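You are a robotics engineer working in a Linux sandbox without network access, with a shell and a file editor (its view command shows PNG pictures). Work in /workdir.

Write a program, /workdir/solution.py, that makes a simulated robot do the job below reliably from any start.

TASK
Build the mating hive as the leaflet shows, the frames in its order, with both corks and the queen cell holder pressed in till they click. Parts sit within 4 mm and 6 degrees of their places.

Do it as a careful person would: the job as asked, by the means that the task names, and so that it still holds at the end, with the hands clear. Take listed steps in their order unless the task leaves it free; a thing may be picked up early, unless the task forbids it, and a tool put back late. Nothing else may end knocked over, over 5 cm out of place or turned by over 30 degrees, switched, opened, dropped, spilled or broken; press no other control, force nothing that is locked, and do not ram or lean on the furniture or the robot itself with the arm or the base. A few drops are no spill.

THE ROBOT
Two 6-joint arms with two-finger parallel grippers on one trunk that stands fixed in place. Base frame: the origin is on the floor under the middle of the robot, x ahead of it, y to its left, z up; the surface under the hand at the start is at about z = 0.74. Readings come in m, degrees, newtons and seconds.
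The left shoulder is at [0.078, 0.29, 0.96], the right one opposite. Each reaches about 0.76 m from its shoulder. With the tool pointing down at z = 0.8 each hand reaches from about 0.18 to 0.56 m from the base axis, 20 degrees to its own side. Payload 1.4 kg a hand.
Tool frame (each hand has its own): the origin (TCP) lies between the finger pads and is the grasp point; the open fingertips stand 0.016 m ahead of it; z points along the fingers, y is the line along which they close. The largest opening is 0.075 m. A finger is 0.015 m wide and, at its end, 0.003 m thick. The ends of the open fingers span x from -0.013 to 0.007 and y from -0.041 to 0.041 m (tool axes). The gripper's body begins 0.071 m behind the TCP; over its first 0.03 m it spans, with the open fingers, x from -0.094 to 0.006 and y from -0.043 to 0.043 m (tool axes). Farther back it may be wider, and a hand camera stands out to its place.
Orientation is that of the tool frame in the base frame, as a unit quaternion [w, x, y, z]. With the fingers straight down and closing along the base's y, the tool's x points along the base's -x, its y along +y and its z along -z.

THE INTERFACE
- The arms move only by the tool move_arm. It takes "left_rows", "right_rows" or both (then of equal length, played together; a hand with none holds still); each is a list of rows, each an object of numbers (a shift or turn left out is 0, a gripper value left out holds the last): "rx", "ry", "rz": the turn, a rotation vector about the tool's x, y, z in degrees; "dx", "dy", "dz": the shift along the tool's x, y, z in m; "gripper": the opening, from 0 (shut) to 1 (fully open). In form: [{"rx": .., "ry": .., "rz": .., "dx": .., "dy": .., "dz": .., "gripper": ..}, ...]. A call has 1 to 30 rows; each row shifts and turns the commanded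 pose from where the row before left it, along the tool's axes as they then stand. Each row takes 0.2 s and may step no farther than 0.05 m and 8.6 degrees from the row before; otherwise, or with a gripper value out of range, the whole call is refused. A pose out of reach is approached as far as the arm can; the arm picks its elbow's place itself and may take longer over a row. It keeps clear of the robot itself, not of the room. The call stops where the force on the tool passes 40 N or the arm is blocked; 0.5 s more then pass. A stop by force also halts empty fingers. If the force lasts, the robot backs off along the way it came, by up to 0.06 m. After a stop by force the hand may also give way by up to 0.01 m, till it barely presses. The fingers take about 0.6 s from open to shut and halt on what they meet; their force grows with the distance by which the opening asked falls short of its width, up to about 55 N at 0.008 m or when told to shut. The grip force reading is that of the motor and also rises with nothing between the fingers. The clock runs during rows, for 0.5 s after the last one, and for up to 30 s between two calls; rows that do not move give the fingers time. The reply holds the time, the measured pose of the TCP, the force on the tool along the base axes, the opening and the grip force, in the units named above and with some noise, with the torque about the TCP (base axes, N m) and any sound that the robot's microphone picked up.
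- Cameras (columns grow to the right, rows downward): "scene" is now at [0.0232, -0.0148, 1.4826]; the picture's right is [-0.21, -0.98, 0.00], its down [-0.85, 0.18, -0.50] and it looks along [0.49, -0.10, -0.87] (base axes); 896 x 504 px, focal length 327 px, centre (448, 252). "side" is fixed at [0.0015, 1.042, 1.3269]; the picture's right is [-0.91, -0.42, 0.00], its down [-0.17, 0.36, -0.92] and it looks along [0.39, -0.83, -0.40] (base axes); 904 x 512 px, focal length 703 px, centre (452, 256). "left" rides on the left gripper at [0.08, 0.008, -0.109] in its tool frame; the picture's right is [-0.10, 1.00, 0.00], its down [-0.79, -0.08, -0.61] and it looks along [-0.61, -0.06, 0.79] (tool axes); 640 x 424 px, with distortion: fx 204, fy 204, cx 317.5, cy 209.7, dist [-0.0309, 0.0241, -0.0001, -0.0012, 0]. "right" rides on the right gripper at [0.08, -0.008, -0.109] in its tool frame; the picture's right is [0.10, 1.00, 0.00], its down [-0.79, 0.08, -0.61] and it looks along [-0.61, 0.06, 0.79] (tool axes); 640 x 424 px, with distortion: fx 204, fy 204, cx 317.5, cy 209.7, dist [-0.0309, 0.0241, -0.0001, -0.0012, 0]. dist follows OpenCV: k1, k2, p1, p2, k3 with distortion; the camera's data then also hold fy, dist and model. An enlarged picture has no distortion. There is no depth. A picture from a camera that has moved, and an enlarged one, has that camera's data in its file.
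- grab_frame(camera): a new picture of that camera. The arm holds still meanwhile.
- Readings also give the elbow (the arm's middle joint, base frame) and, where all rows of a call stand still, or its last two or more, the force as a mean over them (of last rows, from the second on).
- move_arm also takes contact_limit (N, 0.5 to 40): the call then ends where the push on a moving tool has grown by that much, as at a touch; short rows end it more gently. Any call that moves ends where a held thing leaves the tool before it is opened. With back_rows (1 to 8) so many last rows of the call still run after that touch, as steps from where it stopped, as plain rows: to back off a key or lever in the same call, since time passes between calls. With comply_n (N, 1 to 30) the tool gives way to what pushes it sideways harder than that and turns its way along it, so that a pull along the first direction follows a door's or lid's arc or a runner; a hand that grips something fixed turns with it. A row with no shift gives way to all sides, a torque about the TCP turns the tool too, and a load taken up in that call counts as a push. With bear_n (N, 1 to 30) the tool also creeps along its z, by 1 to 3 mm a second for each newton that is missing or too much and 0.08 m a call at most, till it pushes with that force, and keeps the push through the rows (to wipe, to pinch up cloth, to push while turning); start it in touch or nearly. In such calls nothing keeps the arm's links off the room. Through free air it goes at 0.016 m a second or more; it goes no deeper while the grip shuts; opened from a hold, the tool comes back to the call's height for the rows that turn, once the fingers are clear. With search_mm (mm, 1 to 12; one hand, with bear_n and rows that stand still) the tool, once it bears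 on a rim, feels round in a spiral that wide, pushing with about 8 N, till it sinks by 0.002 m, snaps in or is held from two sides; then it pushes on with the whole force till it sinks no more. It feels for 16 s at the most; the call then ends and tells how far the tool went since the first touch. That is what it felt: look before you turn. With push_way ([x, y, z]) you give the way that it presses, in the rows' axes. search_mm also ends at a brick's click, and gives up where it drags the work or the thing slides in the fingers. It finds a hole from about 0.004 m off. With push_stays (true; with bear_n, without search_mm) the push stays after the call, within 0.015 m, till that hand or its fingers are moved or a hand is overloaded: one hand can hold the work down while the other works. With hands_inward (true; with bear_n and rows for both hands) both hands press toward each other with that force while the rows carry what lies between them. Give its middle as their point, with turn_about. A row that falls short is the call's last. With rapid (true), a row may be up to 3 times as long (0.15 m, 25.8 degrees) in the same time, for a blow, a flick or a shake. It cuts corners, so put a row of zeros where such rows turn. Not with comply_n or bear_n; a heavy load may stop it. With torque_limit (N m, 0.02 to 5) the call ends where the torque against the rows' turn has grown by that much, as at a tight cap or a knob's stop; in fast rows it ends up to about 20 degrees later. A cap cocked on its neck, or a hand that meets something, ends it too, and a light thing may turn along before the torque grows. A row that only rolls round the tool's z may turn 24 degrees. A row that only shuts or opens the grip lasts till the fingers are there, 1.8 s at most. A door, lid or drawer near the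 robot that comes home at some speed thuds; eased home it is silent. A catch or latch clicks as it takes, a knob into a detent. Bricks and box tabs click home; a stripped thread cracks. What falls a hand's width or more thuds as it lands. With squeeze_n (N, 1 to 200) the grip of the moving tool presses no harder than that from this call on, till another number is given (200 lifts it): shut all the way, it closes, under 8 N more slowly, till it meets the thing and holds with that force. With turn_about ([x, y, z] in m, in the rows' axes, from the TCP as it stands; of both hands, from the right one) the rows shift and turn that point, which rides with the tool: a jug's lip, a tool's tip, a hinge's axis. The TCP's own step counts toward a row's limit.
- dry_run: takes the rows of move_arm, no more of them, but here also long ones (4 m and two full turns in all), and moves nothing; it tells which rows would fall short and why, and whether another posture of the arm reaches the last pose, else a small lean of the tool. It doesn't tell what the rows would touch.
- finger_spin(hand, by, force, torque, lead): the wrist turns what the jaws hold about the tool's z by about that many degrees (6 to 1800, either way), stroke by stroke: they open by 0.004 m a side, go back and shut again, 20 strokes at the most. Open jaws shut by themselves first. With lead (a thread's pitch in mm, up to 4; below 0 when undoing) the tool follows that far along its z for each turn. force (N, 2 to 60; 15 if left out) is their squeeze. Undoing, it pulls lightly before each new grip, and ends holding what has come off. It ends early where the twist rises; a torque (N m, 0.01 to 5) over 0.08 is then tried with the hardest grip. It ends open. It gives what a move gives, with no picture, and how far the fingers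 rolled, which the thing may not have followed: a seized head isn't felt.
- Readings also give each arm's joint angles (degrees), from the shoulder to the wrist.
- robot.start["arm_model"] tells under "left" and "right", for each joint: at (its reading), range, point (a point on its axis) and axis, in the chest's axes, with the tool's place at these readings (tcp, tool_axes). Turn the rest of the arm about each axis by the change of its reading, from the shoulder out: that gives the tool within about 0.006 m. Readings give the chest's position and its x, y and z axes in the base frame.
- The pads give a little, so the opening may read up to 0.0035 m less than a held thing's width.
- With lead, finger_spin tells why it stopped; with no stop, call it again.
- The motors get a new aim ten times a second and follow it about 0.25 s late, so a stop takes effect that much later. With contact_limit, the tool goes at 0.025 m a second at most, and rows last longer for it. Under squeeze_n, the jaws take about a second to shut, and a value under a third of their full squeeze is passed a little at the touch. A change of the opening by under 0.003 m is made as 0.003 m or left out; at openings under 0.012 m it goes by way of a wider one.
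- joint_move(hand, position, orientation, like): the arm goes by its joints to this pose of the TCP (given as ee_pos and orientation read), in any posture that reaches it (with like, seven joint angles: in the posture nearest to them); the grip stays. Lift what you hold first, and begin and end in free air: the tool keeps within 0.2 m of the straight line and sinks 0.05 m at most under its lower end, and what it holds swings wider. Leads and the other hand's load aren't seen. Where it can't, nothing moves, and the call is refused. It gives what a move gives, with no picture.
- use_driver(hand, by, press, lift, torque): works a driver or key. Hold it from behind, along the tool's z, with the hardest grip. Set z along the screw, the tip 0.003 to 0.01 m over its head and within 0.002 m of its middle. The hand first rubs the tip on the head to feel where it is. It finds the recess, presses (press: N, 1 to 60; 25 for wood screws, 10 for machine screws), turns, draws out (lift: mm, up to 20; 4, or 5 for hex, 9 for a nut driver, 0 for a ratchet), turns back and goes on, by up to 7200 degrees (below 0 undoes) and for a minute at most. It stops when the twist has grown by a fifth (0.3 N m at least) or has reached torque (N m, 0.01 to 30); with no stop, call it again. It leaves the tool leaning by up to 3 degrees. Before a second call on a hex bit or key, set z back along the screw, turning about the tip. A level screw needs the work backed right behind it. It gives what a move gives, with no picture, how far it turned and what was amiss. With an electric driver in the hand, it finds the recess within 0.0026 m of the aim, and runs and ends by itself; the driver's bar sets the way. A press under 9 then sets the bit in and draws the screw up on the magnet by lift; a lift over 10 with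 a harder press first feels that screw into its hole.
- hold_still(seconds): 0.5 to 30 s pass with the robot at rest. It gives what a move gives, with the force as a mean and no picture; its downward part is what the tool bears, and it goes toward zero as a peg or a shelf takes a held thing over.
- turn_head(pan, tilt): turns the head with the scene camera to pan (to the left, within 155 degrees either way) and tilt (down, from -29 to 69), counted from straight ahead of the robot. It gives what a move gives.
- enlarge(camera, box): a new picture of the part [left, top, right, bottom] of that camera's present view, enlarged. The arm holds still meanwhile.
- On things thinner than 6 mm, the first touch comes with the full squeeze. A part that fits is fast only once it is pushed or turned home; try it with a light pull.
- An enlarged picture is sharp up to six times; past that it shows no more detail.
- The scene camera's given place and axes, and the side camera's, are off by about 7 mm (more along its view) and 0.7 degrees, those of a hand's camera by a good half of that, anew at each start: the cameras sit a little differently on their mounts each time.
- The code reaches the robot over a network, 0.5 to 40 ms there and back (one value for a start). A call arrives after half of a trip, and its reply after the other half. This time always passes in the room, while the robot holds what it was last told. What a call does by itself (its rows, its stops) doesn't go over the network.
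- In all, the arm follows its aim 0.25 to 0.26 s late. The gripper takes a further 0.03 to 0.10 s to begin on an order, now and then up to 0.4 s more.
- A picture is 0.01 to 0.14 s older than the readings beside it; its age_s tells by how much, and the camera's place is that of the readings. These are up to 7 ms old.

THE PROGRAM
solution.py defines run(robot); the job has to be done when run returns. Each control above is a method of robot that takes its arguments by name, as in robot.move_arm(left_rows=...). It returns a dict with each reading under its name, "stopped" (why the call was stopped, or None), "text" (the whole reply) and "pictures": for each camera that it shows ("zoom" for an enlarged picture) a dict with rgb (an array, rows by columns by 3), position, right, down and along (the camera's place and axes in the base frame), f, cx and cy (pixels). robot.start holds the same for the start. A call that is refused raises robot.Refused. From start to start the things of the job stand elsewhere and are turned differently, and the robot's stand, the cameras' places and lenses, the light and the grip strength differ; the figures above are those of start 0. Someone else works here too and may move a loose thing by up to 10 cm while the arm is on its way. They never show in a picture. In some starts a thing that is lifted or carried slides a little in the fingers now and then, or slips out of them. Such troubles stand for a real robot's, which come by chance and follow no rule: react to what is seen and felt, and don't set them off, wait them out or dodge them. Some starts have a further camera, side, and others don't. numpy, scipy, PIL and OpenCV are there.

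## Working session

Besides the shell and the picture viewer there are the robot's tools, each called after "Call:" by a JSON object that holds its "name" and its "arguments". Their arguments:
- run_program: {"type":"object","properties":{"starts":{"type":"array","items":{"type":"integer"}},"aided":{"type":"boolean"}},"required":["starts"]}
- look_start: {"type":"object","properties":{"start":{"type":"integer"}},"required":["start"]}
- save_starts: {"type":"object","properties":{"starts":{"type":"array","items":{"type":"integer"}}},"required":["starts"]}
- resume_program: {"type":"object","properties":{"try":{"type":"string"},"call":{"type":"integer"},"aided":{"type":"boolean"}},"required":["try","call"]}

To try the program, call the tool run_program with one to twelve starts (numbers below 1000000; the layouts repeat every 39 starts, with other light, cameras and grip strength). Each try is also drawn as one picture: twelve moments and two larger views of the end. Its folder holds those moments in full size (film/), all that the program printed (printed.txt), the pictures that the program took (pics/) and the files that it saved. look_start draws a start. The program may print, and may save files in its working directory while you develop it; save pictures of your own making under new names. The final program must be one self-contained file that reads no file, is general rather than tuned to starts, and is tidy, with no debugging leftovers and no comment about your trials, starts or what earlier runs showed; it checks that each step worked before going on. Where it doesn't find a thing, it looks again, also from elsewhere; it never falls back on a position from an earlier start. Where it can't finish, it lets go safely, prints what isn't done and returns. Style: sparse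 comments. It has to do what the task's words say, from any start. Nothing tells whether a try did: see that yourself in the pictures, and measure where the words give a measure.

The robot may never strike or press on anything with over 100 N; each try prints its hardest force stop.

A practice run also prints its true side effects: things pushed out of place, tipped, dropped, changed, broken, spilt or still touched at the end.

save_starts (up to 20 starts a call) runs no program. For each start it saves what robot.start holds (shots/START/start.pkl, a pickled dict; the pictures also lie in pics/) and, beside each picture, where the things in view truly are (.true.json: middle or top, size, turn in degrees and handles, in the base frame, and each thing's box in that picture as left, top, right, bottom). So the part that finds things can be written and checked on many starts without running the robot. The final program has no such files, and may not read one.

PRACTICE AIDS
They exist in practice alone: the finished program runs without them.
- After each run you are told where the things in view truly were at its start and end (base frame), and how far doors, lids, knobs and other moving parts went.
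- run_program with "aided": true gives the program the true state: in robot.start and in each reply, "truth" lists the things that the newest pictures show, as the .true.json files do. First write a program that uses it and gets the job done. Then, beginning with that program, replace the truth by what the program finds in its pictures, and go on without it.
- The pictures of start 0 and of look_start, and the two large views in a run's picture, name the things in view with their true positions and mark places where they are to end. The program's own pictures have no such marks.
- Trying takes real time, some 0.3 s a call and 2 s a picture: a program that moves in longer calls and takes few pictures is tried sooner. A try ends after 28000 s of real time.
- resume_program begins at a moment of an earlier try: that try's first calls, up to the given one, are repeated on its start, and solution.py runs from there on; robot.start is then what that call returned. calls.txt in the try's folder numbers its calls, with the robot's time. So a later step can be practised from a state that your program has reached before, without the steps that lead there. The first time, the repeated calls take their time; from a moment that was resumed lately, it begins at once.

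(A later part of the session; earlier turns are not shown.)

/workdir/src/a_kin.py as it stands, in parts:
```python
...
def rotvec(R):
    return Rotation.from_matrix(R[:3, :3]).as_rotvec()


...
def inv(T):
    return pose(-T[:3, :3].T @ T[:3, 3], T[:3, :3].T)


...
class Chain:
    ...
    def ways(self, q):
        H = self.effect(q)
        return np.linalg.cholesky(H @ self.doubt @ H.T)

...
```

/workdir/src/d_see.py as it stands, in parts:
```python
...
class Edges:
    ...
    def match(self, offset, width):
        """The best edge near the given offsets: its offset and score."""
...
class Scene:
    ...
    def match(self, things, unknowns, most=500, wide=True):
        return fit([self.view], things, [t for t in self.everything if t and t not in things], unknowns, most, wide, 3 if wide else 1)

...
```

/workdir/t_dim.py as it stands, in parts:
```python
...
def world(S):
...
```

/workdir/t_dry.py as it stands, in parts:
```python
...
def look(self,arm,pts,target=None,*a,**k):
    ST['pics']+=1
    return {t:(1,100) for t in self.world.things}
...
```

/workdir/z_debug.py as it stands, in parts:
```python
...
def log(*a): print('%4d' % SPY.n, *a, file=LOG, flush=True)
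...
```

View /tmp/m.jpg

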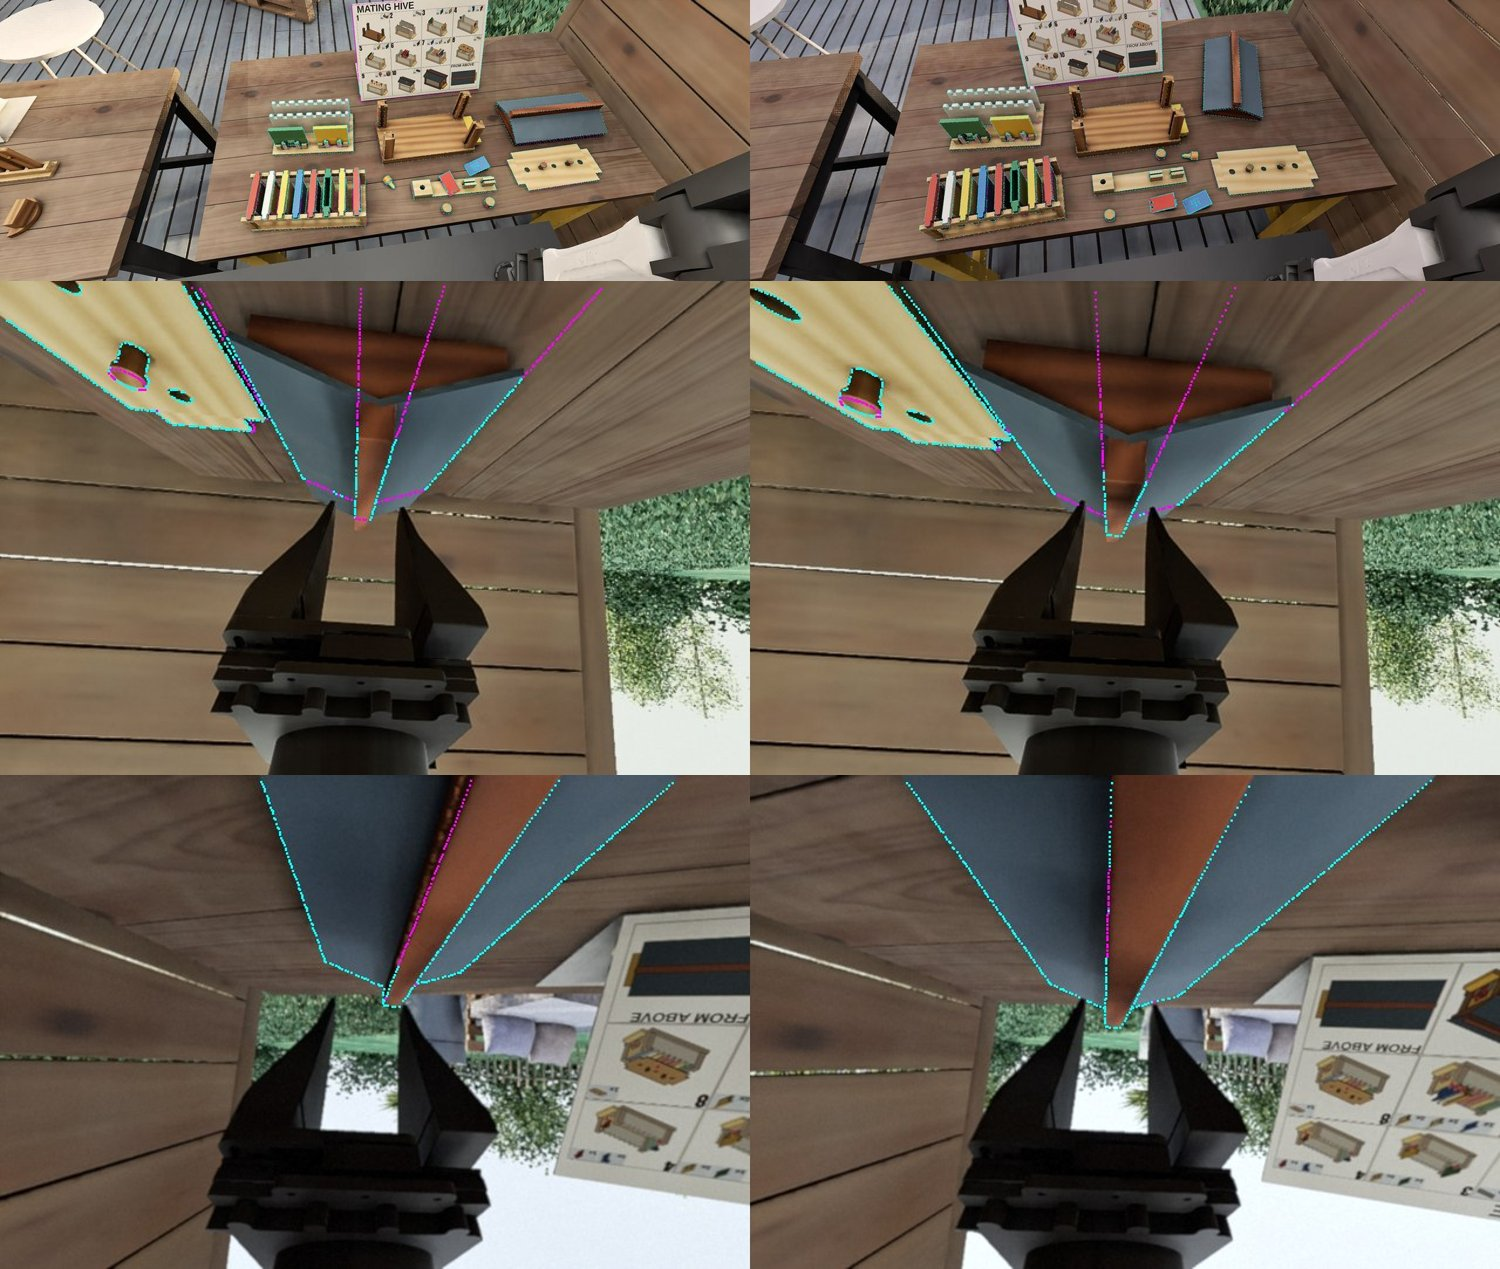

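```bash
cd /workdir; cat src/i_arm.py; cat t_look.py; python3 - <<'E'
import re,glob,collections,numpy as np
first=collections.defaultdict(list); big=[]
for f in sorted(glob.glob('runs/019_*/log.txt')+glob.glob('runs/020_*/log.txt')):
    L=open(f).read().split('\n'); plan=False
    for i,l in enumerate(L):
        if ' PLAN ' in l or 'NOTE set_aside' in l: plan=True
        m=re.match(r'\s*(\d+) look (\w) f\d+ arm\[([^\]]*)\] m([-\d.]+)(?: \| ([a-z ]+) ([\d.]+)/(\d+))?',l)
        if not m: continue
        a=np.array(m[3].split(),float)
        if int(m[1])>34 and np.linalg.norm(a[:3])>9: big.append((f[5:16],m[1],a,m[4],m[5],m[6],m[7]))
        if plan and m[5] and m[5]!='held' and 'held' not in l: first[m[5]].append((float(m[6]),int(m[7]),f[5:16],m[1]))
        plan=False
for k,v in first.items():
    v.sort(); print(k,len(v),[x[0] for x in v[:8]],'med',v[len(v)//2][0], v[0][2:])
print(len(big))
for b in sorted(big,key=lambda b:-np.linalg.norm(b[2][:3]))[:25]: print(*b)
E
grep -h OVERSEE runs/020_*/log.txt | awk '{print $4,$6}' | tr '\n' ';' | cut -c1-2500
```

```text
# ---------------------------------------------------------------- moving an arm

PARKED = np.array([-110.0, 0, 65, 85, 90, 0])
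MARKS = np.array([(0, 0, 16), (-95, 0, -50), (95, 0, -130), (-44, 0, -166)]) * MM
STILL = {'dx': 0.0}


class Snag(Exception):
    """A step didn't go as it should."""


def bent(q):
    """Keeps the joints within their ranges and the elbow a little bent, since the force readings run wild where it is straight."""
    return (q + max(25 - q[2], 0) * np.array([0, -0.49, 1, -0.51, 0, 0])).clip(Q_LOW + 0.3, Q_HIGH - 0.3)


def route(chain, room, start, goal, width, load, other):
    """Joint angles to pass through on a clear way, which keeps the more distance the farther it is from its ends."""
    marks = np.vstack([MARKS, load[::max(1, len(load) // 8)]])
    ends = placed(chain.forward(np.array([start, goal]))[0], marks)
    low = np.r_[Q_LOW[:2], min(34, start[2], goal[2]) - 0.5, Q_LOW[3:]]

    def free(q, ease):
        T = chain.forward(q)[0]
        away = np.linalg.norm(placed(T, marks)[:, None] - ends, axis=-1).max(-1).min(-1) / ease
        grade = np.digitize(away, (0.025, 0.05, 0.09))
        good = room.clear(chain, q, width, grade, load if len(load) else None) & np.all((q > low) & (q < Q_HIGH), 1)
        good[good] = apart(*balls(chain, q[good], width, load[::3]), *other) > np.array([-0.02, -0.005, 0.01, 0.03])[grade[good]]
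        return good | (away < 0.008)

    def farthest(a, b, ease):
        """How much of the way from a to b is clear, from 0 to 1."""
        sweep = np.linalg.norm(np.diff(placed(chain.forward(np.linspace(a, b, 5))[0], marks), axis=0), axis=-1).max(1).sum()
        s = np.linspace(0, 1, int(sweep / 0.009) + 3)
        for some in np.split(np.arange(1, len(s)), [4, 14, 40]):
            good = free(a + s[some, None] * (b - a), ease) if len(some) else np.ones(1, bool)
            if not good.all():
                return s[some[good.argmin()] - 1]
        return 1

    def length(path):
        return np.linalg.norm(np.diff(path, axis=0) * (1, 1, 0.8, 0.6, 0.5, 0.3), axis=-1).sum(0)

    def shortened(path, ease):
        kept = [0]
        while kept[-1] < len(path) - 1:
            i = kept[-1]
            kept.append(next(k for k in range(len(path) - 1, i, -1) if k == i + 1 or farthest(path[i], path[k], ease) == 1))
        return [path[k] for k in kept]

    if farthest(start, goal, 1) == 1:
        return [start, goal]
    trees, found = ([[start]], [[goal]]), []
    for k in range(1500):
        ease = 1 + k // 300 * 0.6
        mine, theirs = trees[k % 2], trees[1 - k % 2]
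        branch = mine[RNG.integers(len(mine))]
        T, far = chain.forward(branch[-1])[0][0], RNG.uniform(0.04, 0.14)
        if k % 6 < 2 or k < 8:
            step = Z * RNG.uniform(0.2, 1) - T[:3, 2] * RNG.uniform(0, 1) * (k > 1) + RNG.normal(0, min(0.03 * k, 0.5), 3)
            aim = chain.solve(shifted(T, far * unit(step)))[0][0]
        else:
            aim = branch[-1] + far * (RNG.normal(0, 130, 6) - (0, 130, 0, 0, 0, 0)) + (theirs[0][0] - branch[-1]) * RNG.uniform(-0.7, 0.7, 6).clip(0)
        share = farthest(branch[-1], aim, ease)
        if share > 0.2:
            mine.append(branch + [branch[-1] + (aim - branch[-1]) * share * 0.9])
            for match in sorted(theirs, key=lambda t: length([mine[-1][-1], t[-1]]) + 0.3 * length(t))[:2]:
                if farthest(mine[-1][-1], match[-1], ease) == 1:
                    found.append(shortened((mine[-1] + match[::-1])[::1 - 2 * (k % 2)], ease))
        if len(found) > 3 or found and k > 100:
            return min(found, key=length)
    raise Snag('no clear way for the %s arm' % chain.hand)


def enlarged(robot, camera, T, pts):
    """A picture from a camera at T, enlarged so far that it still takes in these points."""
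    lens = robot.start['pictures'][camera]
    size = np.array(lens['rgb'].shape[1::-1])
    local = carry(inv(T), pts)
    px = (local[:, :2] / local[:, 2:].clip(0.02) * lens['f'] + (lens['cx'], lens['cy'])).clip(0, size)
    half = size / 2 * np.clip(np.max((np.ptp(px, axis=0) + 40) / size), 250 / size[0], 0.96)
    middle = ((px.min(0) + px.max(0)) / 2).clip(half, size - half)
    return View(robot.enlarge(camera=camera, box=[int(v) for v in (*middle - half, *middle + half)])['pictures']['zoom'])


class Arm(Chain):
    """An arm: its joints read q, are told aim and stay short of it by sag; its tool is truly at T and holds load at G."""

    def __init__(self, robot, hand):
        super().__init__(hand)
        self.robot, self.other, self.view = robot, None, None
        self.q, self.load, self.G, self.opening, self.lost, self.clicked, self.bias = None, None, None, 0.075, False, False, 0.0
        self.note(robot.start)
        self.aim, self.sag = self.q, np.zeros(6)
        self.eye = inv(self.T) @ View(robot.start['pictures'][hand]).told

    def note(self, reply):
        read = pose(reply[self.hand + '_ee_pos'], Rotation.from_quat(np.roll(reply[self.hand + '_orientation'], -1)).as_matrix())
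        q = arm_solve(self.hand, read)[0][0]
        if self.q is not None and np.linalg.norm(q - self.q) > 0.1:
            self.travel(np.linalg.norm(q - self.q))
        self.q, self.width, self.force = q, reply[self.hand + '_gripper_width'], np.array(reply[self.hand + '_contact_force'])
        self.update()

    def update(self):
        self.T = self.forward(self.q)[0][0]
        if self.load is not None:
            self.load.T = self.T @ inv(self.G)

    def play(self, qs, extra=(STILL,), **options):
        """Sends the joints through qs, one row each."""
        aims = [self.aim] + [bent(q + self.sag) for q in qs]
        Ts = arm_chain(self.hand, np.array(aims))[0]
        steps = [inv(a) @ b for a, b in zip(Ts, Ts[1:])]
        rows = [dict(zip(('dx', 'dy', 'dz', 'rx', 'ry', 'rz'), np.r_[D[:3, 3], np.degrees(rotvec(D))].tolist())) for D in steps] + list(extra)
        self.lost = False
        for some in np.array_split(np.arange(len(rows)), (len(rows) + 29) // 30):
            reply = self.robot.move_arm(**{self.hand + '_rows': [rows[i] for i in some]}, **options)
            self.clicked |= 'snap' in reply['text'] or 'click' in reply['text']
            self.note(reply)
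            self.other.note(reply)
            if reply['stopped']:
                self.aim, self.lost = self.q, 'left the tool' in reply['stopped']
                raise Snag(reply['stopped'])
            if 'out of reach' in reply['text']:
                self.aim = self.q + self.sag
                raise Snag('the %s arm falls short' % self.hand)
            self.aim = aims[min(some[-1] + 1, len(qs))]

    def rows(self, qs, pace):
        """Thins out a dense path to rows of at most pace metres."""
        qs = np.asarray(qs)
        pts = placed(arm_chain(self.hand, qs)[0], np.vstack([np.eye(3), -np.eye(3)]) * 0.25)
        count = np.r_[0, np.cumsum(np.linalg.norm(np.diff(pts, axis=0), axis=-1).max(1) / pace + 1e-9)]
        ticks = np.linspace(0, count[-1], int(count[-1]) + 2)[1:]
        return list(np.column_stack([np.interp(ticks, count, joint) for joint in qs.T]))

    def shake(self, q, size):
        """Rows of a dying shake, which leaves the joints in the middle of their friction and play."""
        return [q + size * a * np.array([1, -0.7, 0.7, 1, 1, 1.3]) for a in np.repeat([1, -0.75, 0.55, -0.4, 0.27, -0.15, 0], 2) if size]

    def follow(self, nodes, shake):
        qs, nodes = [], [self.aim - self.sag] + nodes
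        for a, b in zip(nodes, nodes[1:]):
            dense = np.linspace(a, b, 100)
            pts = placed(arm_chain(self.hand, dense)[0], MARKS)
            rest = np.minimum(*[np.linalg.norm(pts - end, axis=-1).max(1) for end in pts[[0, -1]]])
            qs += self.rows(dense, np.minimum(0.012 + 0.3 * rest[1:], 0.033))
        self.play(qs + self.shake(qs[-1], shake))
        self.sag = self.aim - self.q

    def line(self, T, pace):
        """Rows for a straight move of the aim to a true pose."""
        first = self.aim - self.sag
        start = self.forward(first)[0][0]
        qs, spare = self.solve([blend(start, T, s) for s in np.linspace(0, 1, 12)])
        if spare[-1] < -4 or np.abs(np.diff(qs, axis=0)).max() > 25:
            raise Snag('out of reach of the %s arm' % self.hand)
        return self.rows(np.vstack([first, qs[1:]]), pace)

    def glide(self, T, pace=0.008, shake=0.0):
        qs = self.line(T, pace)
        self.play(qs + self.shake(qs[-1], shake))
        caught = gap(self.T, T)[0] > 5 * MM and self.force[2] > 8
        if shake and not caught:
            self.sag = self.aim - self.q

    def back_off(self):
        """Draws the tool back along its fingers, and leans it where the arm's reach asks for that."""
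        Ts = [self.T @ at(0, 0, -STAND_OFF * share) @ turn(Y, lean) for share in (1, 0.5) for lean in (0, -5, 5, -10, 10, -18, 18)]
        spare = self.solve(Ts)[1].clip(max=3)
        if spare.max() > -3:
            self.glide(Ts[spare.argmax()])

    def bear(self, force):
        """Presses straight down."""
        self.play([], [STILL] * 12, bear_n=force, push_way=(-self.T[2, :3]).tolist())
        self.aim = self.q

    def grip(self, *widths):
        self.play([], [{'gripper': float(np.clip(w / 0.075, 0, 1))} for w in widths] + [STILL])

    def body(self):
        """The gripper and its load, as things that hide others."""
        return gripper(self.T, self.width) + [self.load] * (self.load is not None)

    def held(self):
        return Holds([self.G], [self.hold.width], [self.hold.opening], [0])

    def carried(self):
        return np.zeros((0, 3)) if self.load is None else carry(inv(self.G), outline(self.load.name))

    def picture(self, pts):
        self.view = enlarged(self.robot, self.hand, self.T @ self.eye, pts)
        self.view.T = self.T @ self.eye
        return self.view

    def find_fingers(self):
        """Finds how the camera truly sits, from the outline of the open fingers."""
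        view = self.picture(carry(self.T, np.array([(0, 55, 16), (0, -55, 16), (0, 0, -35)]) * MM))
        fingers, roots = gripper(self.T, self.width, FINGER_FACE)[:2], Thing('', Shape([block((-100, 8), 170, (-80, -40), 'black')]), self.T)
        if merit_of(fit([view], fingers, [roots], [Unknown([view], view.T[:3, 3], leeway(3.2, 0.25))])) < 0.7:
            return False
        self.eye = inv(self.T) @ view.T
        return True
exec(open('dev2.py').read())
zs=open('z_debug.py').read()
exec(zs[zs.index('def d6'):zs.index('def wrap')]);exec(zs[zs.index('def restore'):zs.index('def load(')])
class R:
    start=pickle.load(open('shots/3/start.pkl','rb'))
def getlook(path,after=False):
    d=pickle.load(open(path,'rb'));b=Builder(R);restore(b,d['after' if after else 'st'])
    pic={**d['pic'],'rgb':cv2.imdecode(d['pic']['rgb'],1)}
    arm=b.arms[HANDS.index(d['args'][0])];v=View(pic);v.T=arm.T@arm.eye
    return b,arm,v,d
def L(run,n,after=True): return getlook('runs/%s/l%04d.pkl'%(run,n),after)
def crop(rgb,x,y,w,h,k=4): return cv2.resize(rgb[y:y+h,x:x+w],None,fx=k,fy=k,interpolation=cv2.INTER_CUBIC)
holder 168 [0.71, 0.76, 0.76, 0.76, 0.76, 0.76, 0.76, 0.77] med 0.83 ('019_start23', '650')
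side wall 24 [0.7, 0.75, 0.76, 0.81, 0.81, 0.83, 0.85, 0.88] med 0.92 ('019_start24', '111')
vent wall 17 [0.62, 0.62, 0.62, 0.67, 0.67, 0.67, 0.73, 0.74] med 0.74 ('019_start24', '146')
entrance wall 24 [0.57, 0.62, 0.63, 0.64, 0.65, 0.68, 0.8, 0.82] med 0.85 ('019_start24', '257')
vent slide 15 [0.61, 0.61, 0.69, 0.73, 0.81, 0.84, 0.88, 0.89] med 0.89 ('019_start23', '178')
entrance slide 16 [0.62, 0.63, 0.64, 0.66, 0.7, 0.78, 0.83, 0.84] med 0.86 ('019_start26', '328')
feeder 14 [0.63, 0.63, 0.64, 0.66, 0.67, 0.69, 0.69, 0.69] med 0.69 ('019_start23', '277')
honey frame 31 [0.68, 0.69, 0.7, 0.7, 0.72, 0.73, 0.73, 0.74] med 0.79 ('019_start25', '475')
dark frame 48 [0.59, 0.68, 0.68, 0.68, 0.69, 0.7, 0.73, 0.74] med 0.82 ('019_start20', '499')
wax frame 22 [0.71, 0.74, 0.76, 0.76, 0.77, 0.77, 0.8, 0.8] med 0.82 ('019_start29', '541')
dummy 17 [0.8, 0.81, 0.85, 0.85, 0.86, 0.87, 0.88, 0.9] med 0.9 ('019_start31', '758')
crown board 12 [0.8, 0.81, 0.83, 0.84, 0.85, 0.85, 0.86, 0.86] med 0.86 ('019_start24', '698')
cork 29 [0.02, 0.02, 0.57, 0.62, 0.62, 0.65, 0.65, 0.69] med 0.77 ('019_start27', '36')
roof 26 [0.46, 0.86, 0.9, 0.95, 0.96, 0.96, 0.97, 0.97] med 0.99 ('020_start25', '36')
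rack 1 [0.79] med 0.79 ('019_start21', '614')
hive 1 [0.88] med 0.88 ('019_start31', '61')
4
020_start29 36 [ 19.1 -33.7   0.7  -0.1  -0.2  -2.7] 0.84 roof 0.86 322
020_start22 37 [ 7.1  7.4  1.9  0.6 -0.2  0.4] 0.92 roof 0.98 315
019_start26 328 [ 3.   2.8 -8.9  1.   0.1 -0.3] 0.78 entrance slide 0.62 291
019_start31 286 [ 0.4  9.6 -1.1  0.7 -0.2  0.5] 0.75 held 0.81 244
0.77/420 0.67/193;0.74/422 0.68/169;0.73/423 0.62/158;0.75/439 0.66/211;0.81/432 0.71/170;0.80/434 0.71/165;0.79/434 0.63/152;0.80/391 0.86/184;0.80/390 0.83/149;0.78/388 0.78/137;0.81/433 0.64/184;0.82/426 0.67/144;0.80/426 0.56/125;0.37/416 0.55/200;0.41/421 0.55/169;0.44/416 0.52/150;0.81/392 0.83/157;0.82/389 0.79/131;0.81/387 0.76/125;0.02/421 0.65/171;0.04/411 0.58/149;0.04/412 0.56/146;0.03/410 0.55/145;0.04/412 0.53/146;0.04/409 0.55/148;0.04/409 0.52/144;0.04/411 0.56/149;0.04/410 0.52/143;0.04/409 0.55/148;0.03/422 0.65/179;0.04/414 0.56/150;0.05/415 0.58/153;0.04/414 0.59/149;0.03/417 0.61/146;0.04/412 0.57/150;0.04/413 0.57/153;0.04/411 0.55/150;0.04/421 0.57/142;0.04/411 0.56/152;0.02/417 0.58/146;0.25/439 0.60/132;0.04/413 0.57/152;0.36/439 0.60/130;0.03/421 0.69/173;0.04/415 0.57/153;0.04/415 0.62/154;0.04/413 0.60/153;0.03/417 0.59/145;0.04/413 0.57/153;0.04/414 0.57/154;0.04/414 0.55/152;0.31/439 0.62/130;0.03/413 0.57/152;0.04/413 0.54/154;0.54/439 0.60/130;0.04/415 0.19/143;0.04/417 0.17/143;0.05/418 0.20/143;0.60/442 0.19/125;0.56/441 0.22/126;0.55/442 0.19/125;0.55/441 0.18/125;0.55/441 0.20/126;0.37/441 0.18/126;0.79/391 0.68/170;0.80/390 0.64/142;0.81/390 0.73/140;
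```

```bash
cd /workdir; cat dev2.py | head -30; grep -n "def ways" -A22 src/a_kin.py; grep -n "def learn" -A16 src/a_kin.py; grep -n "def travel" -A8 src/a_kin.py; cat > t_tmp.py <<'E'
exec(open('t_look.py').read())
def replay(run,n):
    b,arm,v,d=L(run,n,False)
    arm.picture=lambda pts:v; arm.view=v
    hand,pts,ti,a,k=d['args']
    tg=None if ti is None else b.world.things[ti]
    W=arm.ways(arm.q); T0=arm.T
    sh=b.look(arm,pts,tg,*a,**k)
    tw=np.r_[(arm.T-T0)[:3,3],rotvec(arm.T@inv(T0))]
    print(run,n,'sig',np.sqrt(np.diag(W@W.T))*np.repeat([1e3,57.3],3),'moved',tw*np.repeat([1e3,57.3],3),'mah',np.linalg.norm(np.linalg.lstsq(W,tw,rcond=None)[0]).round(1),{t.name:(round(s,2),n) for t,(s,n) in sh.items() if n})
np.set_printoptions(precision=1,suppress=True,linewidth=200)
for r,n in (('020_start29',36),('020_start25',36),('020_start22',37),('019_start26',328),('019_start31',286)): replay(r,n)
E
python3 t_tmp.py
```

```text
import glob
for f in sorted(glob.glob('src/[a-x]_*.py')): exec(compile(open(f).read(),f,'exec'))
exec(open('dev.py').read())
195:    def ways(self, q):
196-        H = self.effect(q)
197-        return np.linalg.cholesky(H @ self.doubt @ H.T)
198-
199-    def learn(self, q, T, doubt):
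200-        """Takes in that the tool is truly at T, give or take doubt."""
201-        H = self.effect(q)
202-        K = self.doubt @ H.T @ np.linalg.inv(H @ self.doubt @ H.T)
203-        for _ in range(3):
204-            now = self.forward(q)[0][0]
205-            self.error = self.error + K @ np.r_[T[:3, 3] - now[:3, 3], rotvec(T @ inv(now))]
206-        self.doubt = self.doubt - K @ H @ self.doubt + K @ doubt @ K.T
199:    def learn(self, q, T, doubt):
200-        """Takes in that the tool is truly at T, give or take doubt."""
201-        H = self.effect(q)
202-        K = self.doubt @ H.T @ np.linalg.inv(H @ self.doubt @ H.T)
203-        for _ in range(3):
204-            now = self.forward(q)[0][0]
205-            self.error = self.error + K @ np.r_[T[:3, 3] - now[:3, 3], rotvec(T @ inv(now))]
206-        self.doubt = self.doubt - K @ H @ self.doubt + K @ doubt @ K.T
190:    def travel(self, degrees):
191-        keep = np.where(self.FADES, np.exp(-degrees / 60), 1)
192-        self.error = keep * self.error
193-        self.doubt = self.doubt * np.outer(keep, keep) + np.diag(self.SPREAD ** 2 * (1 - keep ** 2 + 0.04 * self.FADES))
194-
195-    def ways(self, q):
196-        H = self.effect(q)
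197-        return np.linalg.cholesky(H @ self.doubt @ H.T)
198-
020_start29 36 sig [4.4 5.7 5.9 0.5 0.7 0.6] moved [ 19.1 -33.7   0.7  -0.1  -0.2  -2.7] mah 11.5 {'roof': (np.float64(0.86), 322)}
020_start25 36 sig [6.8 5.1 6.1 0.5 0.9 0.6] moved [-1.6  1.5 -6.3  1.   0.1  0.2] mah 2.1 {'roof': (np.float64(0.46), 320), 'crown board': (np.float64(0.83), 323)}
020_start22 37 sig [6.7 5.3 6.5 0.6 0.8 0.6] moved [ 7.1  7.4  1.9  0.6 -0.2  0.4] mah 1.9 {'roof': (np.float64(0.98), 315), 'crown board': (np.float64(0.88), 342)}
019_start26 328 sig [4.2 3.6 4.9 0.7 0.4 0.6] moved [ 3.   2.8 -8.9  1.   0.1 -0.3] mah 2.8 {'roof': (np.float64(0.64), 1), 'crown board': (np.float64(0.91), 87), 'hive': (np.float64(0.63), 102), 'side wall': (np.float64(0.9), 245), 'entrance wall': (np.float64(1.0), 21), 'tray': (np.float64(0.88), 340), 'cork': (np.float64(0.61), 57), 'entrance slide': (np.float64(0.62), 291), 'holder': (np.float64(1.0), 13)}
019_start31 286 sig [3.1 4.  3.9 0.6 0.6 0.6] moved [ 0.4  9.6 -1.1  0.7 -0.2  0.5] mah 3.0 {'hive': (np.float64(0.27), 250), 'side wall': (np.float64(0.81), 45), 'vent wall': (np.float64(0.2), 104), 'rack': (np.float64(0.8), 214), 'dark frame': (np.float64(0.9), 293), 'honey frame': (np.float64(0.97), 229), 'feeder': (np.float64(0.77), 66), 'tray': (np.float64(0.91), 304), 'vent slide': (np.float64(0.88), 158), 'entrance wall': (np.float64(0.81), 244)}
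```

```bash
cd /workdir; cat src/h_plan.py; cat ed.py
```

```text
# ---------------------------------------------------------------- grips and plans

def round_spots(z, width):
    return [((0, 0, z), (np.cos(a), np.sin(a), 0), width, 8, 0) for a in np.arange(6) * np.pi / 6]


def frame_spots(body):
    return ([((x, 0, z), Y, body, 4.5, abs(x) / 60 + (z - 74) / 6) for x in range(-42, 43, 14) for z in (74, 77.5)]
            + [((56 * s, 0, 74), axis, width, 4.5, 2.5) for s in BOTH for axis, width in ((Y, 10), (Z, 12))])


def end_spots(*across):
    return ([((x, 0, 82), Y, 10, 7, abs(x) / 40) for x in (-32, -16, 0, 16, 32)]
            + [((37 * s, 0, z), Y, 10, 7, 1) for s in BOTH for z in (12, 50)] + [((0, -11.5, z), X, 48, 5, 2) for z in (18, 30)]
            + [((x * s, 0, z), X, width, 7, 2) for s in BOTH for x, z, width in across])


SLIDE_SPOTS = ([((0, -11, 54), X, 13.8, 6, 0), ((0, -11, 54), Z, 16, 6, 0.3), ((0, 0, 31), Z, 62, 5, 1.5)]
               + [((0, 0, z), X, 36, 7, 0.8) for z in (12, 26, 40, 54)]
               + [((x, 0, z), Y, 3, 7, 0.3) for x, z in ((0, 9), (9, 12), (-9, 12), (10, 30), (-10, 30))])

# Where a part can be pinched: the point, the line of closing, the width, the room left beside each finger and a cost.
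SPOTS = {
    'side wall': ([((28 * k, 0, 83), Y, 10, 7, abs(k) * 0.5) for k in range(-3, 4)]
                  + [((28 * k, 0, z), X, 16.4, 3.3, 1.5 + abs(k) * 0.4 + (z - 85) / 3) for k in range(-3, 4) for z in (85, 86.5, 88)]
                  + [((103 * s, 0, 50), Y, 10, 7, 2) for s in BOTH] + [((x, 0, 11), Y, 10, 7, 1) for x in (-50, 0, 50)]),
    'entrance wall': end_spots((30.25, 4, 34.5)), 'vent wall': end_spots((29.25, 27, 36.5)),
    'entrance slide': SLIDE_SPOTS, 'vent slide': SLIDE_SPOTS, 'feeder': frame_spots(20),
    **dict.fromkeys(('honey frame', 'dark frame', 'wax frame', 'dummy'), frame_spots(15)),
    'crown board': [((42 * s, 0, 22), (np.cos(a), np.sin(a), 0), 18, 8, 2 * np.sin(a) ** 2) for s in BOTH for a in np.arange(6) * np.pi / 6],
    'cork': round_spots(14, 24) + [((0, 0, 10.4), Z, 20.8, 8, 1)], 'holder': round_spots(8.5, 21.6),
    'roof': [((x, 0, 62), Y, 20, 9, abs(x) / 30) for x in range(-60, 61, 20)],
}
# Where a thing can be pinched only to drag it.
HANDLES = {'roof': [((x * s, 0, 62), Y, 20, 9, 0) for x in (100, 135) for s in BOTH],
           'hive': [((123 * s, 55 * t, z), X, 26, 9, z / 30) for s in BOTH for t in BOTH for z in (65, 90, 114)],
           'rack': [((57 * s, 36 * k, 75), X, 10, 7, 0) for s in BOTH for k in (-3.9, -3, -1, 1, 3, 3.9)],
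           'stand': [((70 * s, y, 22), Y, 23.6, 7, 0) for s in BOTH for y in (50, 98)],
           'tray': [((x, 0, 22), Y, width, 7, 0) for x, width in ((-92.5, 44), (40.5, 18), (94.5, 18))]}
WEIGHT = {'side wall': 1.0, 'entrance wall': 0.5, 'vent wall': 0.5, 'crown board': 0.9, 'roof': 2.0, **dict.fromkeys(BAR_PAINT, 0.4)}
SMALL = ('entrance slide', 'vent slide', 'cork', 'holder')
FITTINGS = ('rack', 'stand', 'tray')
STAND_OFF = 35


class Holds:
    """Ways to hold a part: tool poses in its frame, widths, openings that clear it, costs, and the poses before the fingers shut."""

    def __init__(self, G, width, opening, cost, A=None):
        self.G, self.width, self.opening, self.cost = np.asarray(G), np.asarray(width), np.asarray(opening), np.asarray(cost, float)
        self.A = self.G if A is None else np.asarray(A)

    def __len__(self):
        return len(self.cost)

    def __getitem__(self, i):
        return Holds(self.G[i], self.width[i], self.opening[i], self.cost[i], self.A[i])

    def askew(self):
        return Holds(self.A, self.width, self.opening, self.cost)

    def plus(self, cost):
        """Those that stay possible with an added cost, the cheapest first."""
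        total = self.cost + cost
        return Holds(self.G, self.width, self.opening, total, self.A)[np.argsort(total)[:np.isfinite(total).sum()]]


def squared(name, G, hold):
    """The tool's pose G in a part's frame, once the fingers have centred the part and turned it square to them."""
    y = unit(G[:3, 1] * (1, 1, 0)) if name in ROUND and abs(hold.G[2, 1]) < 0.5 else hold.G[:3, 1]
    return tool_pose(G[:3, 3] + y * ((hold.G[:3, 3] - G[:3, 3]) @ y), G[:3, 2] - y * (G[:3, 2] @ y), y)


def pinch(point, axis):
    return tool_pose(np.array(point) * MM, -Z if axis[2] == 0 else Y, np.array(axis))


@functools.cache
def grips(name, dragging=False):
    shape, rows = SHAPES[name], []
    for point, axis, width, room, cost in SPOTS.get(name, []) + HANDLES.get(name, []) * dragging:
        first = pinch(point, axis)
        manners = [(4, room, 0), (8.5, room, 0.4), (12, room, 0.7)] + [(13.5, 3.5, 2)] * (name in SMALL)
        for flip, angle, (depth, room, fine) in itertools.product((0, 180), range(0, 360, 15), manners):
            rows.append((first @ turn(Y, angle) @ turn(Z, flip) @ at(0, 0, -depth), width * MM, (width + 2 * room) * MM, cost + fine))
    holds = Holds(*zip(*rows))
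    pts = np.hstack([FINE.at(holds.G, holds.width + 3 * MM), FINE.at(holds.G, holds.opening), FINE.at(holds.G @ at(0, 0, -15), holds.opening)])
    near = np.all((pts > shape.low - MM) & (pts < shape.high + MM), -1)
    hit = np.zeros(near.shape, bool)
    hit[near] = np.min([s.depth(pts[near]) for s in shape.hard], 0) < 0.9 * MM
    return holds[~hit.any(1)]


@functools.cache
def rough_grips(name, count=16000):
    """The grips, and others that are askew to the part, so that it turns as the fingers shut."""
    rng, pts, true = np.random.default_rng(0), SHAPES[name].pts, grips(name)
    rows = list(zip(true.G, true.width, true.opening, true.cost, true.G))
    if name not in SMALL:
        for (G, width, opening, cost, _), lean in itertools.product(list(rows), (-7, -3.5, 3.5, 7)):
            rows.append((G, width, opening + 2 * MM, cost + abs(lean) / 3, G @ at(0, 0, 4) @ turn(X, lean) @ at(0, 0, -4)))
    for k in rng.integers(len(SPOTS[name]), size=count * (name in SMALL)):
        point, axis, width, _, cost = SPOTS[name][k]
        angle, twist, lean, depth = rng.uniform((0, -45, -25, 4), (360, 45, 25, 13))
        G = pinch(point, axis) @ turn(Y, angle) @ turn(Z, twist + 180 * rng.integers(2)) @ turn(X, lean) @ at(0, 0, -depth)
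        x, y, z = carry(inv(G), pts).T / MM
        within, deeper = [(z < end) & (x < 8) & (x > z - end - 7) for end in (18, 22)]
        y, wider, skew = y[within], y[deeper], np.hypot(twist, lean)
        if len(y) and np.ptp(y) < min(width + 3 + 0.6 * skew, 63) and not (name == 'holder' and pts[within, 2].min() < -9 * MM):
            G = G @ at(0, (y.min() + y.max()) / 2)
            cost += 1 + (skew / 22) ** 2 + depth / 10 + (np.ptp(wider) - np.ptp(y)) / 4
            rows.append((G, width * MM, min(np.ptp(y) + 13, 75) * MM, cost, G))
    return Holds(*zip(*rows))


@functools.cache
def pushes(name):
    """Poses of the shut fingers with their tips on the top of a part."""
    return Holds(*zip(*[(pose(Z * SHAPES[name].high[2], turn(Z, yaw) @ turn(Y, 180 + lean)) @ at(0, 0, -16), 0, 0, abs(lean) / 5)
                        for yaw in range(0, 360, 15) for lean in (-30, -20, -10, 0, 10, 20, 30)]))


@functools.cache
def outline(name):
    return dots(SHAPES[name], 12, 0)[0]


@functools.cache
def stations():
    """Poses in mid air at which a part may pass from hand to hand."""
    rng = np.random.default_rng(0)
    n = 3000
    S = np.tile(np.eye(4), (n, 1, 1))
    lean = Rotation.from_rotvec(rng.standard_normal((n, 3)) * rng.choice([0.15, 0.5, 2], (n, 1)))
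    S[:, :3, :3] = (lean * Rotation.from_rotvec(np.outer(rng.uniform(0, 2 * np.pi, n), Z))).as_matrix()
    S[:, :3, 3] = rng.uniform((0.28, -0.12, 0.92), (0.48, 0.12, 1.08), (n, 3))
    return S


class Plan:
    """The next thing to do with a part: the hold to take on it, and then where to bring it."""

    def __init__(self, cost=np.inf, chain=None, hold=None, kind=None, S=None, taker=None, take=None, end=None):
        self.cost, self.chain, self.hold, self.kind, self.S, self.taker, self.take = cost, chain, hold, kind, S, taker, take
        self.end, self.then = end, None


def cheapest(plans):
    return min(plans, key=lambda p: p.cost, default=Plan())


def some_of(holds, count):
    """A mixed choice of the better holds."""
    return holds[np.argsort(holds.cost + RNG.uniform(0, 2, len(holds)))[:count]]


class Planner:
    """Finds a way to bring a part to one of its places, directly, from hand to hand or by way of the table."""

    def __init__(self, chains, room, name, places, way_in, top):
        self.chains, self.room, self.name, self.places, self.way_in, self.top = chains, room, name, np.array(places), way_in, top

    def strain(self, chain, holds, S, way, care=1):
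        """The joints along a way and at the stand-off, and the cost of reach and weight, for pairs of holds and poses."""
        T = S @ holds.G
        Ts = np.stack([T, T @ at(0, 0, -STAND_OFF / 2), T @ at(0, 0, -STAND_OFF)] + [pose(d) @ T for d in way], 1)
        q, room = chain.solve(Ts)
        q, room = q.reshape(len(T), -1, 6), room.reshape(len(T), -1).min(1)
        lever = (S[:, :3, :3] @ (SHAPES[self.name].centre - holds.G[:, :3, 3])[..., None])[..., 0]
        twist = np.abs(np.sum(np.cross(lever, Z) * T[:, :3, 1], 1)) * WEIGHT.get(self.name, 0)
        cost = care * (16 - room).clip(0) ** 2 / 48 + twist / 0.03 + 1.2 * (1 + T[:, 2, 2])
        for G in chain.mishaps[self.name]:
            cost += 0.3 + 1.5 * np.exp(-np.sum(((holds.G - G)[:, :3] / (0.6, 0.6, 0.6, 0.025)) ** 2, (1, 2)))
        return q, np.where((room > 3) & (np.abs(q - q[:, :1]).max((1, 2)) < 60), cost, np.inf)

    def rate(self, chain, holds, poses, way, care=1):
        """The cost of each hold (rows) on the part at each pose (columns)."""
        i, j = np.indices((len(holds), len(poses))).reshape(2, -1)
        if not len(i):
            return np.zeros((len(holds), len(poses)))
        q, cost = self.strain(chain, holds[i], poses[j], way, care)
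        for grade, fine in ((0, np.inf), (1, 1.0)):
            left = np.flatnonzero(np.isfinite(cost))
            for k in range(q.shape[1]):
                good = self.room.clear(chain, q[left, k], (holds.opening if k < 3 else holds.width)[i[left]], grade)
                cost[left[~good]] += fine
                left = left[good]
        left = np.flatnonzero(np.isfinite(cost))
        T = poses[j[left]] @ holds.G[i[left]]
        eyes = eyes_of(T @ at(0, 0, -STAND_OFF))
        cost[left] += 2.0 * ~self.room.shows(eyes, T[:, :3, 3]) + 8.0 * (eyes[:, 2] < T[:, 2, 3] + 0.01)
        return cost.reshape(len(holds), -1)

    def placing(self, chain, holds):
        care = 5 if self.name in PRESSED else 1
        return self.rate(chain, holds, self.places, self.way_in, care) + 24 * np.linalg.norm(self.places[:, 2, :2], axis=1)

    def direct(self, chain, holds):
        if not len(holds):
            return Plan()
        cost = holds.cost[:, None] + self.placing(chain, holds)
        i, j = np.unravel_index(cost.argmin(), cost.shape)
        return Plan(cost[i, j], chain, holds[i], 'place', self.places[j])

    def hand_over(self, giver, gives, taker, takes, enough=5):
        marks = np.array([(0, 0, 5), (-44, 0, -100), (-44, 0, -140), (75, 0, -120), (-45, 0, -50)]) * MM, np.array([7, 48, 34, 24, 26]) * MM
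        gives, takes = some_of(gives, 500), some_of(takes, 800)
        i, j = np.nonzero(apart(placed(gives.G, marks[0])[:, None], marks[1], placed(takes.G, marks[0])[None], marks[1]) > 0)
        plans = []
        for k in np.argsort(gives.cost[i] + takes.cost[j])[:1500]:
            give, take = gives[i[k]], takes[j[k]]
            for hull, share in ((COARSE, 0.15), (FINE, 0.3)):
                a, b = [hull.at([h.G, h.G @ at(0, 0, -22)], h.opening).reshape(-1, 3) for h in (give, take)]
                spare = apart(a, np.tile(share * hull.size, 2), b, np.tile(share * hull.size, 2)) / MM
                if spare < 2:
                    break
            else:
                plans.append(self.meet(giver, give, taker, take))
                plans[-1].cost += max(0, 10 - spare) / 4
                if sum(np.isfinite(p.cost) for p in plans) >= enough or len(plans) > 10 * enough:
                    break
        return cheapest(plans)

    def meet(self, giver, give, taker, take):
        S = stations() @ pose(-SHAPES[self.name].centre)
        qs, cost = [], 4 + give.cost + take.cost + (1 - S[:, 2, 2]) * WEIGHT.get(self.name, 0)
        for chain, hold in ((giver, give), (taker, take)):
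            q, c = self.strain(chain, hold[None], S, ())
            qs.append(q)
            cost = cost + 0.5 * c
        k = np.argsort(cost)[:30]
        k = k[np.isfinite(cost[k])]
        for chain, hold, q in zip((giver, taker), (give, take), qs):
            k = k[self.room.clear(chain, q[k, 0], hold.opening, 3, carry(inv(hold.G), outline(self.name)))]
            k = k[self.room.clear(chain, q[k, 2], hold.opening, 3)]
        if len(k):
            (a, ra), (b, rb) = balls(giver, qs[0][k, 0], give.opening), balls(taker, qs[1][k, 0], take.opening)
            k = k[np.minimum(apart(a[:, :13], ra[:13], b, rb), apart(a, ra, b[:, :13], rb[:13])) > 0.03]
        return Plan(cost[k[0]], giver, give, 'hand over', S[k[0]], taker, take) if len(k) else Plan()

    def by_table(self, starts, ends, rest, later=None):
        """A spot to set the part down at, from which it is easily taken with one of the end holds, also in a later room."""
        taker, up = later or self, [0.03 * Z]
        S = np.array([pose((*RNG.uniform((0.245, -0.55), (0.55, 0.45)), TABLE_Z), turn(Z, RNG.uniform(0, 360))) @ rest for _ in range(5000)])
        for some in (outline(self.name)[::10], outline(self.name)):
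            pts = placed(S, some)
            S = S[self.room.bare(pts) & taker.room.bare(pts) & np.all(pts[..., :2] @ self.top[:, :2].T + self.top[:, 2] < 0, (1, 2))]
        S = S[np.argsort(np.abs(S[:, 1, 3] + 0.05) + RNG.uniform(0, 0.5, len(S)))[:400]]
        ends = {c: h[COARSE.at(rest @ h.G, h.opening)[..., 2].min(1) > MM] for c, h in ends.items()}
        starts, ends = [{c: some_of(h, n) for c, h in some.items()} for some, n in ((starts, 30), (ends, 250 if later else 40))]
        before = {c: h.cost[:, None] + self.rate(c, h, S, up) for c, h in starts.items()}
        usable = np.flatnonzero(np.any([np.isfinite(cost).any(0) for cost in before.values()], 0))[:120]
        ease = np.zeros((2, len(S)))
        ease[:, usable] = [np.exp(-h.cost[:, None] - taker.rate(c, h, S[usable], up)).sum(0) for c, h in ends.items()]
        after = -np.log(ease + 0.01).sum(0) if later else 1 - np.log(ease.sum(0) + 1e-99)
        after[ease.sum(0) == 0] = np.inf
        plans = []
        for chain, cost in before.items():
            if cost.size:
                i, j = np.unravel_index((cost + after).argmin(), cost.shape)
                plans.append(Plan(5 + 2 * ('wall' in self.name) + cost[i, j] + after[j], chain, starts[chain][i], 'set down', S[j]))
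        return cheapest(plans)

    def aside(self, starts, T, later):
        """A plan to set the part down, as it lies at T, where it is easy to take."""
        rest = lying(SHAPES[self.name], T[2, :3])
        ends = later.ends() if self.name in PRESSED else dict.fromkeys(self.chains, grips(self.name))
        return self.by_table(starts, {c: h[h.G[:, :3, 2] @ rest[2, :3] < -0.4] for c, h in ends.items()}, rest, later)

    def ends(self):
        every = grips(self.name)
        return {c: every.plus(self.placing(c, every).min(1)) for c in self.chains}

    def picks(self, T, way_out, every=None):
        every = every or grips(self.name)
        return {c: every.plus(self.rate(c, every.askew(), T[None], way_out)[:, 0]) for c in self.chains}

    def hardship(self, poses, holds=None):
        """How hard the part is to take at each pose, with any hold or with those listed by arm; beyond reach it keeps rising."""
        if holds is None:
            every = grips(self.name, True)
            every = every[every.G[:, :3, 2] @ poses[0, 2, :3] < -0.3]
            holds = dict.fromkeys(self.chains, every[np.random.default_rng(0).permutation(len(every))[:250]])
        holds = {c: h for c, h in holds.items() if len(h)}
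        spare = np.max([[c.solve(S @ h.G)[1].max() for S in poses] for c, h in holds.items()], 0)
        far = 120 * (np.min([np.linalg.norm(poses[:, :3, 3] - arm_base(c.hand), axis=1) for c in holds], 0) - 0.55).clip(0)
        cost = 30 - spare.clip(max=15) / 4
        best = np.argsort(cost + far, kind='stable')[:120]
        for c, h in holds.items():
            cost[best] = np.minimum(cost[best], (h.cost[:, None] + self.rate(c, h, poses[best], [0.03 * Z])).min(0))
        return cost + far

    def plan(self, starts, detours=0):
        """The best plan that begins with one of these holds, listed by arm. Each detour so far counts against another."""
        best = cheapest(self.direct(c, h[:150]) for c, h in starts.items())
        least = min((h.cost[0] for h in starts.values() if len(h)), default=np.inf)
        best.cost -= 5 * detours
        if best.cost <= least + 5:
            return best
        every, ends = grips(self.name), self.ends()
        other = dict(zip(self.chains, self.chains[::-1]))
        plans = [best]
        if 'slide' not in self.name:
            plans += [self.by_table(starts, ends, group[0].T) for group in rests(self.name)]
        if self.name not in PRESSED + ('roof',) and (self.name != 'crown board' or not np.isfinite(cheapest(plans).cost)):
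            plans += [self.hand_over(c, h, other[c], ends[other[c]]) for c, h in starts.items()]
        if self.name != 'roof' and not np.isfinite(cheapest(plans).cost):
            for c, holds in starts.items():
                plans += self.there_and_back(c, holds, other[c], every, ends[c])
        best = cheapest(plans)
        last = best.then or best
        if last.kind == 'hand over':
            last.then = self.direct(last.taker, last.take[None])
        return best

    def there_and_back(self, chain, holds, helper, every, ends):
        plans = []
        order = np.argsort(every.cost + RNG.uniform(0, 1.5, len(every)))
        for k in order[:60 if len(holds) and len(ends) else 0]:
            first = self.hand_over(chain, holds[:40], helper, every[[k]], 1)
            if np.isfinite(first.cost):
                first.then = self.hand_over(helper, every[[k]], chain, ends[:60], 1)
                first.cost += first.then.cost
                plans += [first] * int(np.isfinite(first.cost))
            if len(plans) > 3:
                break
        return plans


class Slider(Planner):
    """Finds a way to drag or push a thing over the table."""

    def __init__(self, chains, world, thing):
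        super().__init__(chains, world.room([thing]), thing.name, [], [], world.top())
        self.thing, self.whole = thing, world.room()

    def moved(self, shifts, angles):
        S = np.tile(self.thing.T, (len(angles), 1, 1))
        R, centre = Rotation.from_rotvec(np.outer(angles, Z)).as_matrix(), self.thing.centre
        S[:, :3, :3], S[:, :3, 3] = R @ S[0, :3, :3], centre + shifts + R @ (S[0, :3, 3] - centre)
        return S

    def risk(self, S):
        """The cost of running the thing into others or near the table's edge."""
        pts = placed(S, outline(self.name))
        height = self.room.height[tuple(self.room.cell(pts).T)].T
        crowded = np.mean((height > 0) - 0.8 * (height > 5000) + (self.room.ahead(pts) < 0.01), 1)
        over = np.max(S[:, :2, 3] @ self.top[:, :2].T + self.top[:, 2], 1) + 0.3 * self.thing.shape.radius
        return 60 * crowded + 200 * over.clip(0)

    def drag(self, chain, judge, drift):
        holds = some_of(self.picks(self.thing.T, [], rough_grips(self.name, 80000) if self.name in SMALL else grips(self.name, True))[chain], 16)
        if not len(holds):
            return Plan()
        shifts = (RNG.normal(0, 0.035, (900, 3)) * RNG.choice([0.3, 1, 1, 2, 2], (900, 1)) + drift) * (1, 1, 0)
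        angles = RNG.normal(0, 1, 900) * RNG.choice([0, 0.06, 0.35], 900)
        S, half = self.moved(shifts, angles), self.moved(shifts / 2, angles / 2)
        cost = holds.cost[:, None] + 0.2 * (self.rate(chain, holds, S, []) + self.rate(chain, holds, half, []))
        total = 0.2 * cost.min(0) + np.maximum(self.risk(S), self.risk(half)) + 10 * np.linalg.norm(shifts, axis=1) + np.abs(angles)
        k = np.flatnonzero(np.isfinite(total))
        total[k] += judge(S[k]) if len(k) else 0
        k = total.argmin()
        hold = holds[cost[:, k].argmin()]
        return Plan(total[k], chain, hold, 'drag', S[k], end=S[k] @ hold.G)

    def push(self, chain, judge, high):
        """A push with the fingertips at some height (mm) over the table."""
        thing, n = self.thing, 1500
        solid = Room([thing]).height > 10 * high
        soft = cv2.GaussianBlur(solid.astype(np.float32), (0, 0), 2 if self.name in SMALL else 6)
        rim = np.argwhere(~solid & (soft > 0.4))
        rim = rim[np.linalg.norm(rim * MM + Room.LOW - arm_base(chain.hand)[:2], axis=1) < 0.76]
        if not len(rim):
            return Plan()
        rim = RNG.choice(rim, n)
        inward = np.dstack(np.gradient(soft))[tuple(rim.T)] @ (1, 1j)
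        inward /= np.abs(inward)
        touch, way = (rim * MM + Room.LOW) @ (1, 1j), inward * np.exp(1j * RNG.uniform(-0.6, 0.6, n))

        # Plane vectors are complex numbers here. The thing slides and turns under a tip that doesn't slip.
        spread, wanted = 0.8 * thing.shape.radius, RNG.uniform(0.015, 0.13, n)
        shift, angle, travel = np.zeros(n, complex), np.zeros(n), np.zeros(n)
        for _ in range(65):
            lever = 1j * (touch - complex(*thing.centre[:2])) * np.exp(1j * angle) / spread
            force = way - lever * (lever * way.conj()).real / (1 + np.abs(lever) ** 2)
            step = 2 * MM * (travel < wanted) * (np.abs(np.angle(force / inward / np.exp(1j * angle))) < 0.6)
            shift, angle, travel = shift + force * step, angle + (lever * force.conj()).real / spread * step, travel + step
        shift, touch, inward, way = [np.column_stack([c.real, c.imag, np.zeros(n)]) for c in (shift, touch, inward, way)]
        S = self.moved(shift, angle)
        cost = np.where(travel > 0.01, self.risk(S) + 10 * travel + judge(S), np.inf)
        for k in np.argsort(cost)[:np.isfinite(cost).sum()]:
            for spare in np.array((7,) if self.name in SMALL else (7, 12, 17, 24)) * MM:
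                d = way[k] * (travel[k] + spare)
                T = self.poke(chain, touch[k] - spare * way[k] + Z * (TABLE_Z + (high + 1) * MM), d)
                if T is not None:
                    return Plan(cost[k], chain, Holds(inv(thing.T) @ T, 0, 0, 0), 'push', S[k], end=shifted(T, d))
        return Plan()

    def poke(self, chain, tip, d):
        """A pose of the shut fingers with their tip at a point, from which they can travel by d."""
        lean = np.cross(unit(tip - arm_base(chain.hand)), Z) * RNG.uniform(-0.3, 1.1, (250, 1)) + RNG.normal(0, 0.3, (250, 3))
        T = np.tile(np.eye(4), (250, 1, 1))
        T[:, :3, :3] = (Rotation.from_rotvec(lean) * Rotation.from_rotvec(np.outer(RNG.uniform(0, 2 * np.pi, 250), Z))).as_matrix() * (-1, 1, -1)
        T[:, :3, 3], back = tip - 0.016 * T[:, :3, 2], -0.01 * unit(d)
        for shift, room, grade in ((0 * d, self.whole, 0), (d, self.room, 0), (d / 2, self.room, 0), (back, self.whole, 0), (back + 0.04 * Z, self.whole, 1)):
            q, spare = chain.solve(pose(shift) @ T)
            T = T[spare > 4][room.clear(chain, q[spare > 4], 0, grade)]
            if not len(T):
                return None
        return T[T[:, 2, 2].argmin()]

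    def best(self, hardship, gain, drift):
        """The best way that makes the thing less hard to deal with, by gain at least. Drags are sought round a drift."""
        def judge(S):
            hard = hardship(S)
            return np.where(hard < hardship(self.thing.T[None])[0] - gain, hard, np.inf)

        plan = cheapest(self.drag(chain, judge, drift) for chain in self.chains)
        levels = (5,) if self.name in SMALL else (10, 62) if self.name == 'roof' else (10,)
        return plan if np.isfinite(plan.cost) else cheapest(self.push(chain, judge, high) for chain in self.chains for high in levels)
def sub(f,a,b):
    f=f if '.' in f else next(x for x in __import__('glob').glob('src/%s_*.py'%f))
    s=open(f).read(); assert s.count(a)==1,(f,s.count(a),a); open(f,'w').write(s.replace(a,b))
def between(f,a,b,new):
    f=f if '.' in f else next(x for x in __import__('glob').glob('src/%s_*.py'%f))
    s=open(f).read(); i=s.index(a); j=s.index(b,i+1) if b else len(s); open(f,'w').write(s[:i]+new+s[j:])
```

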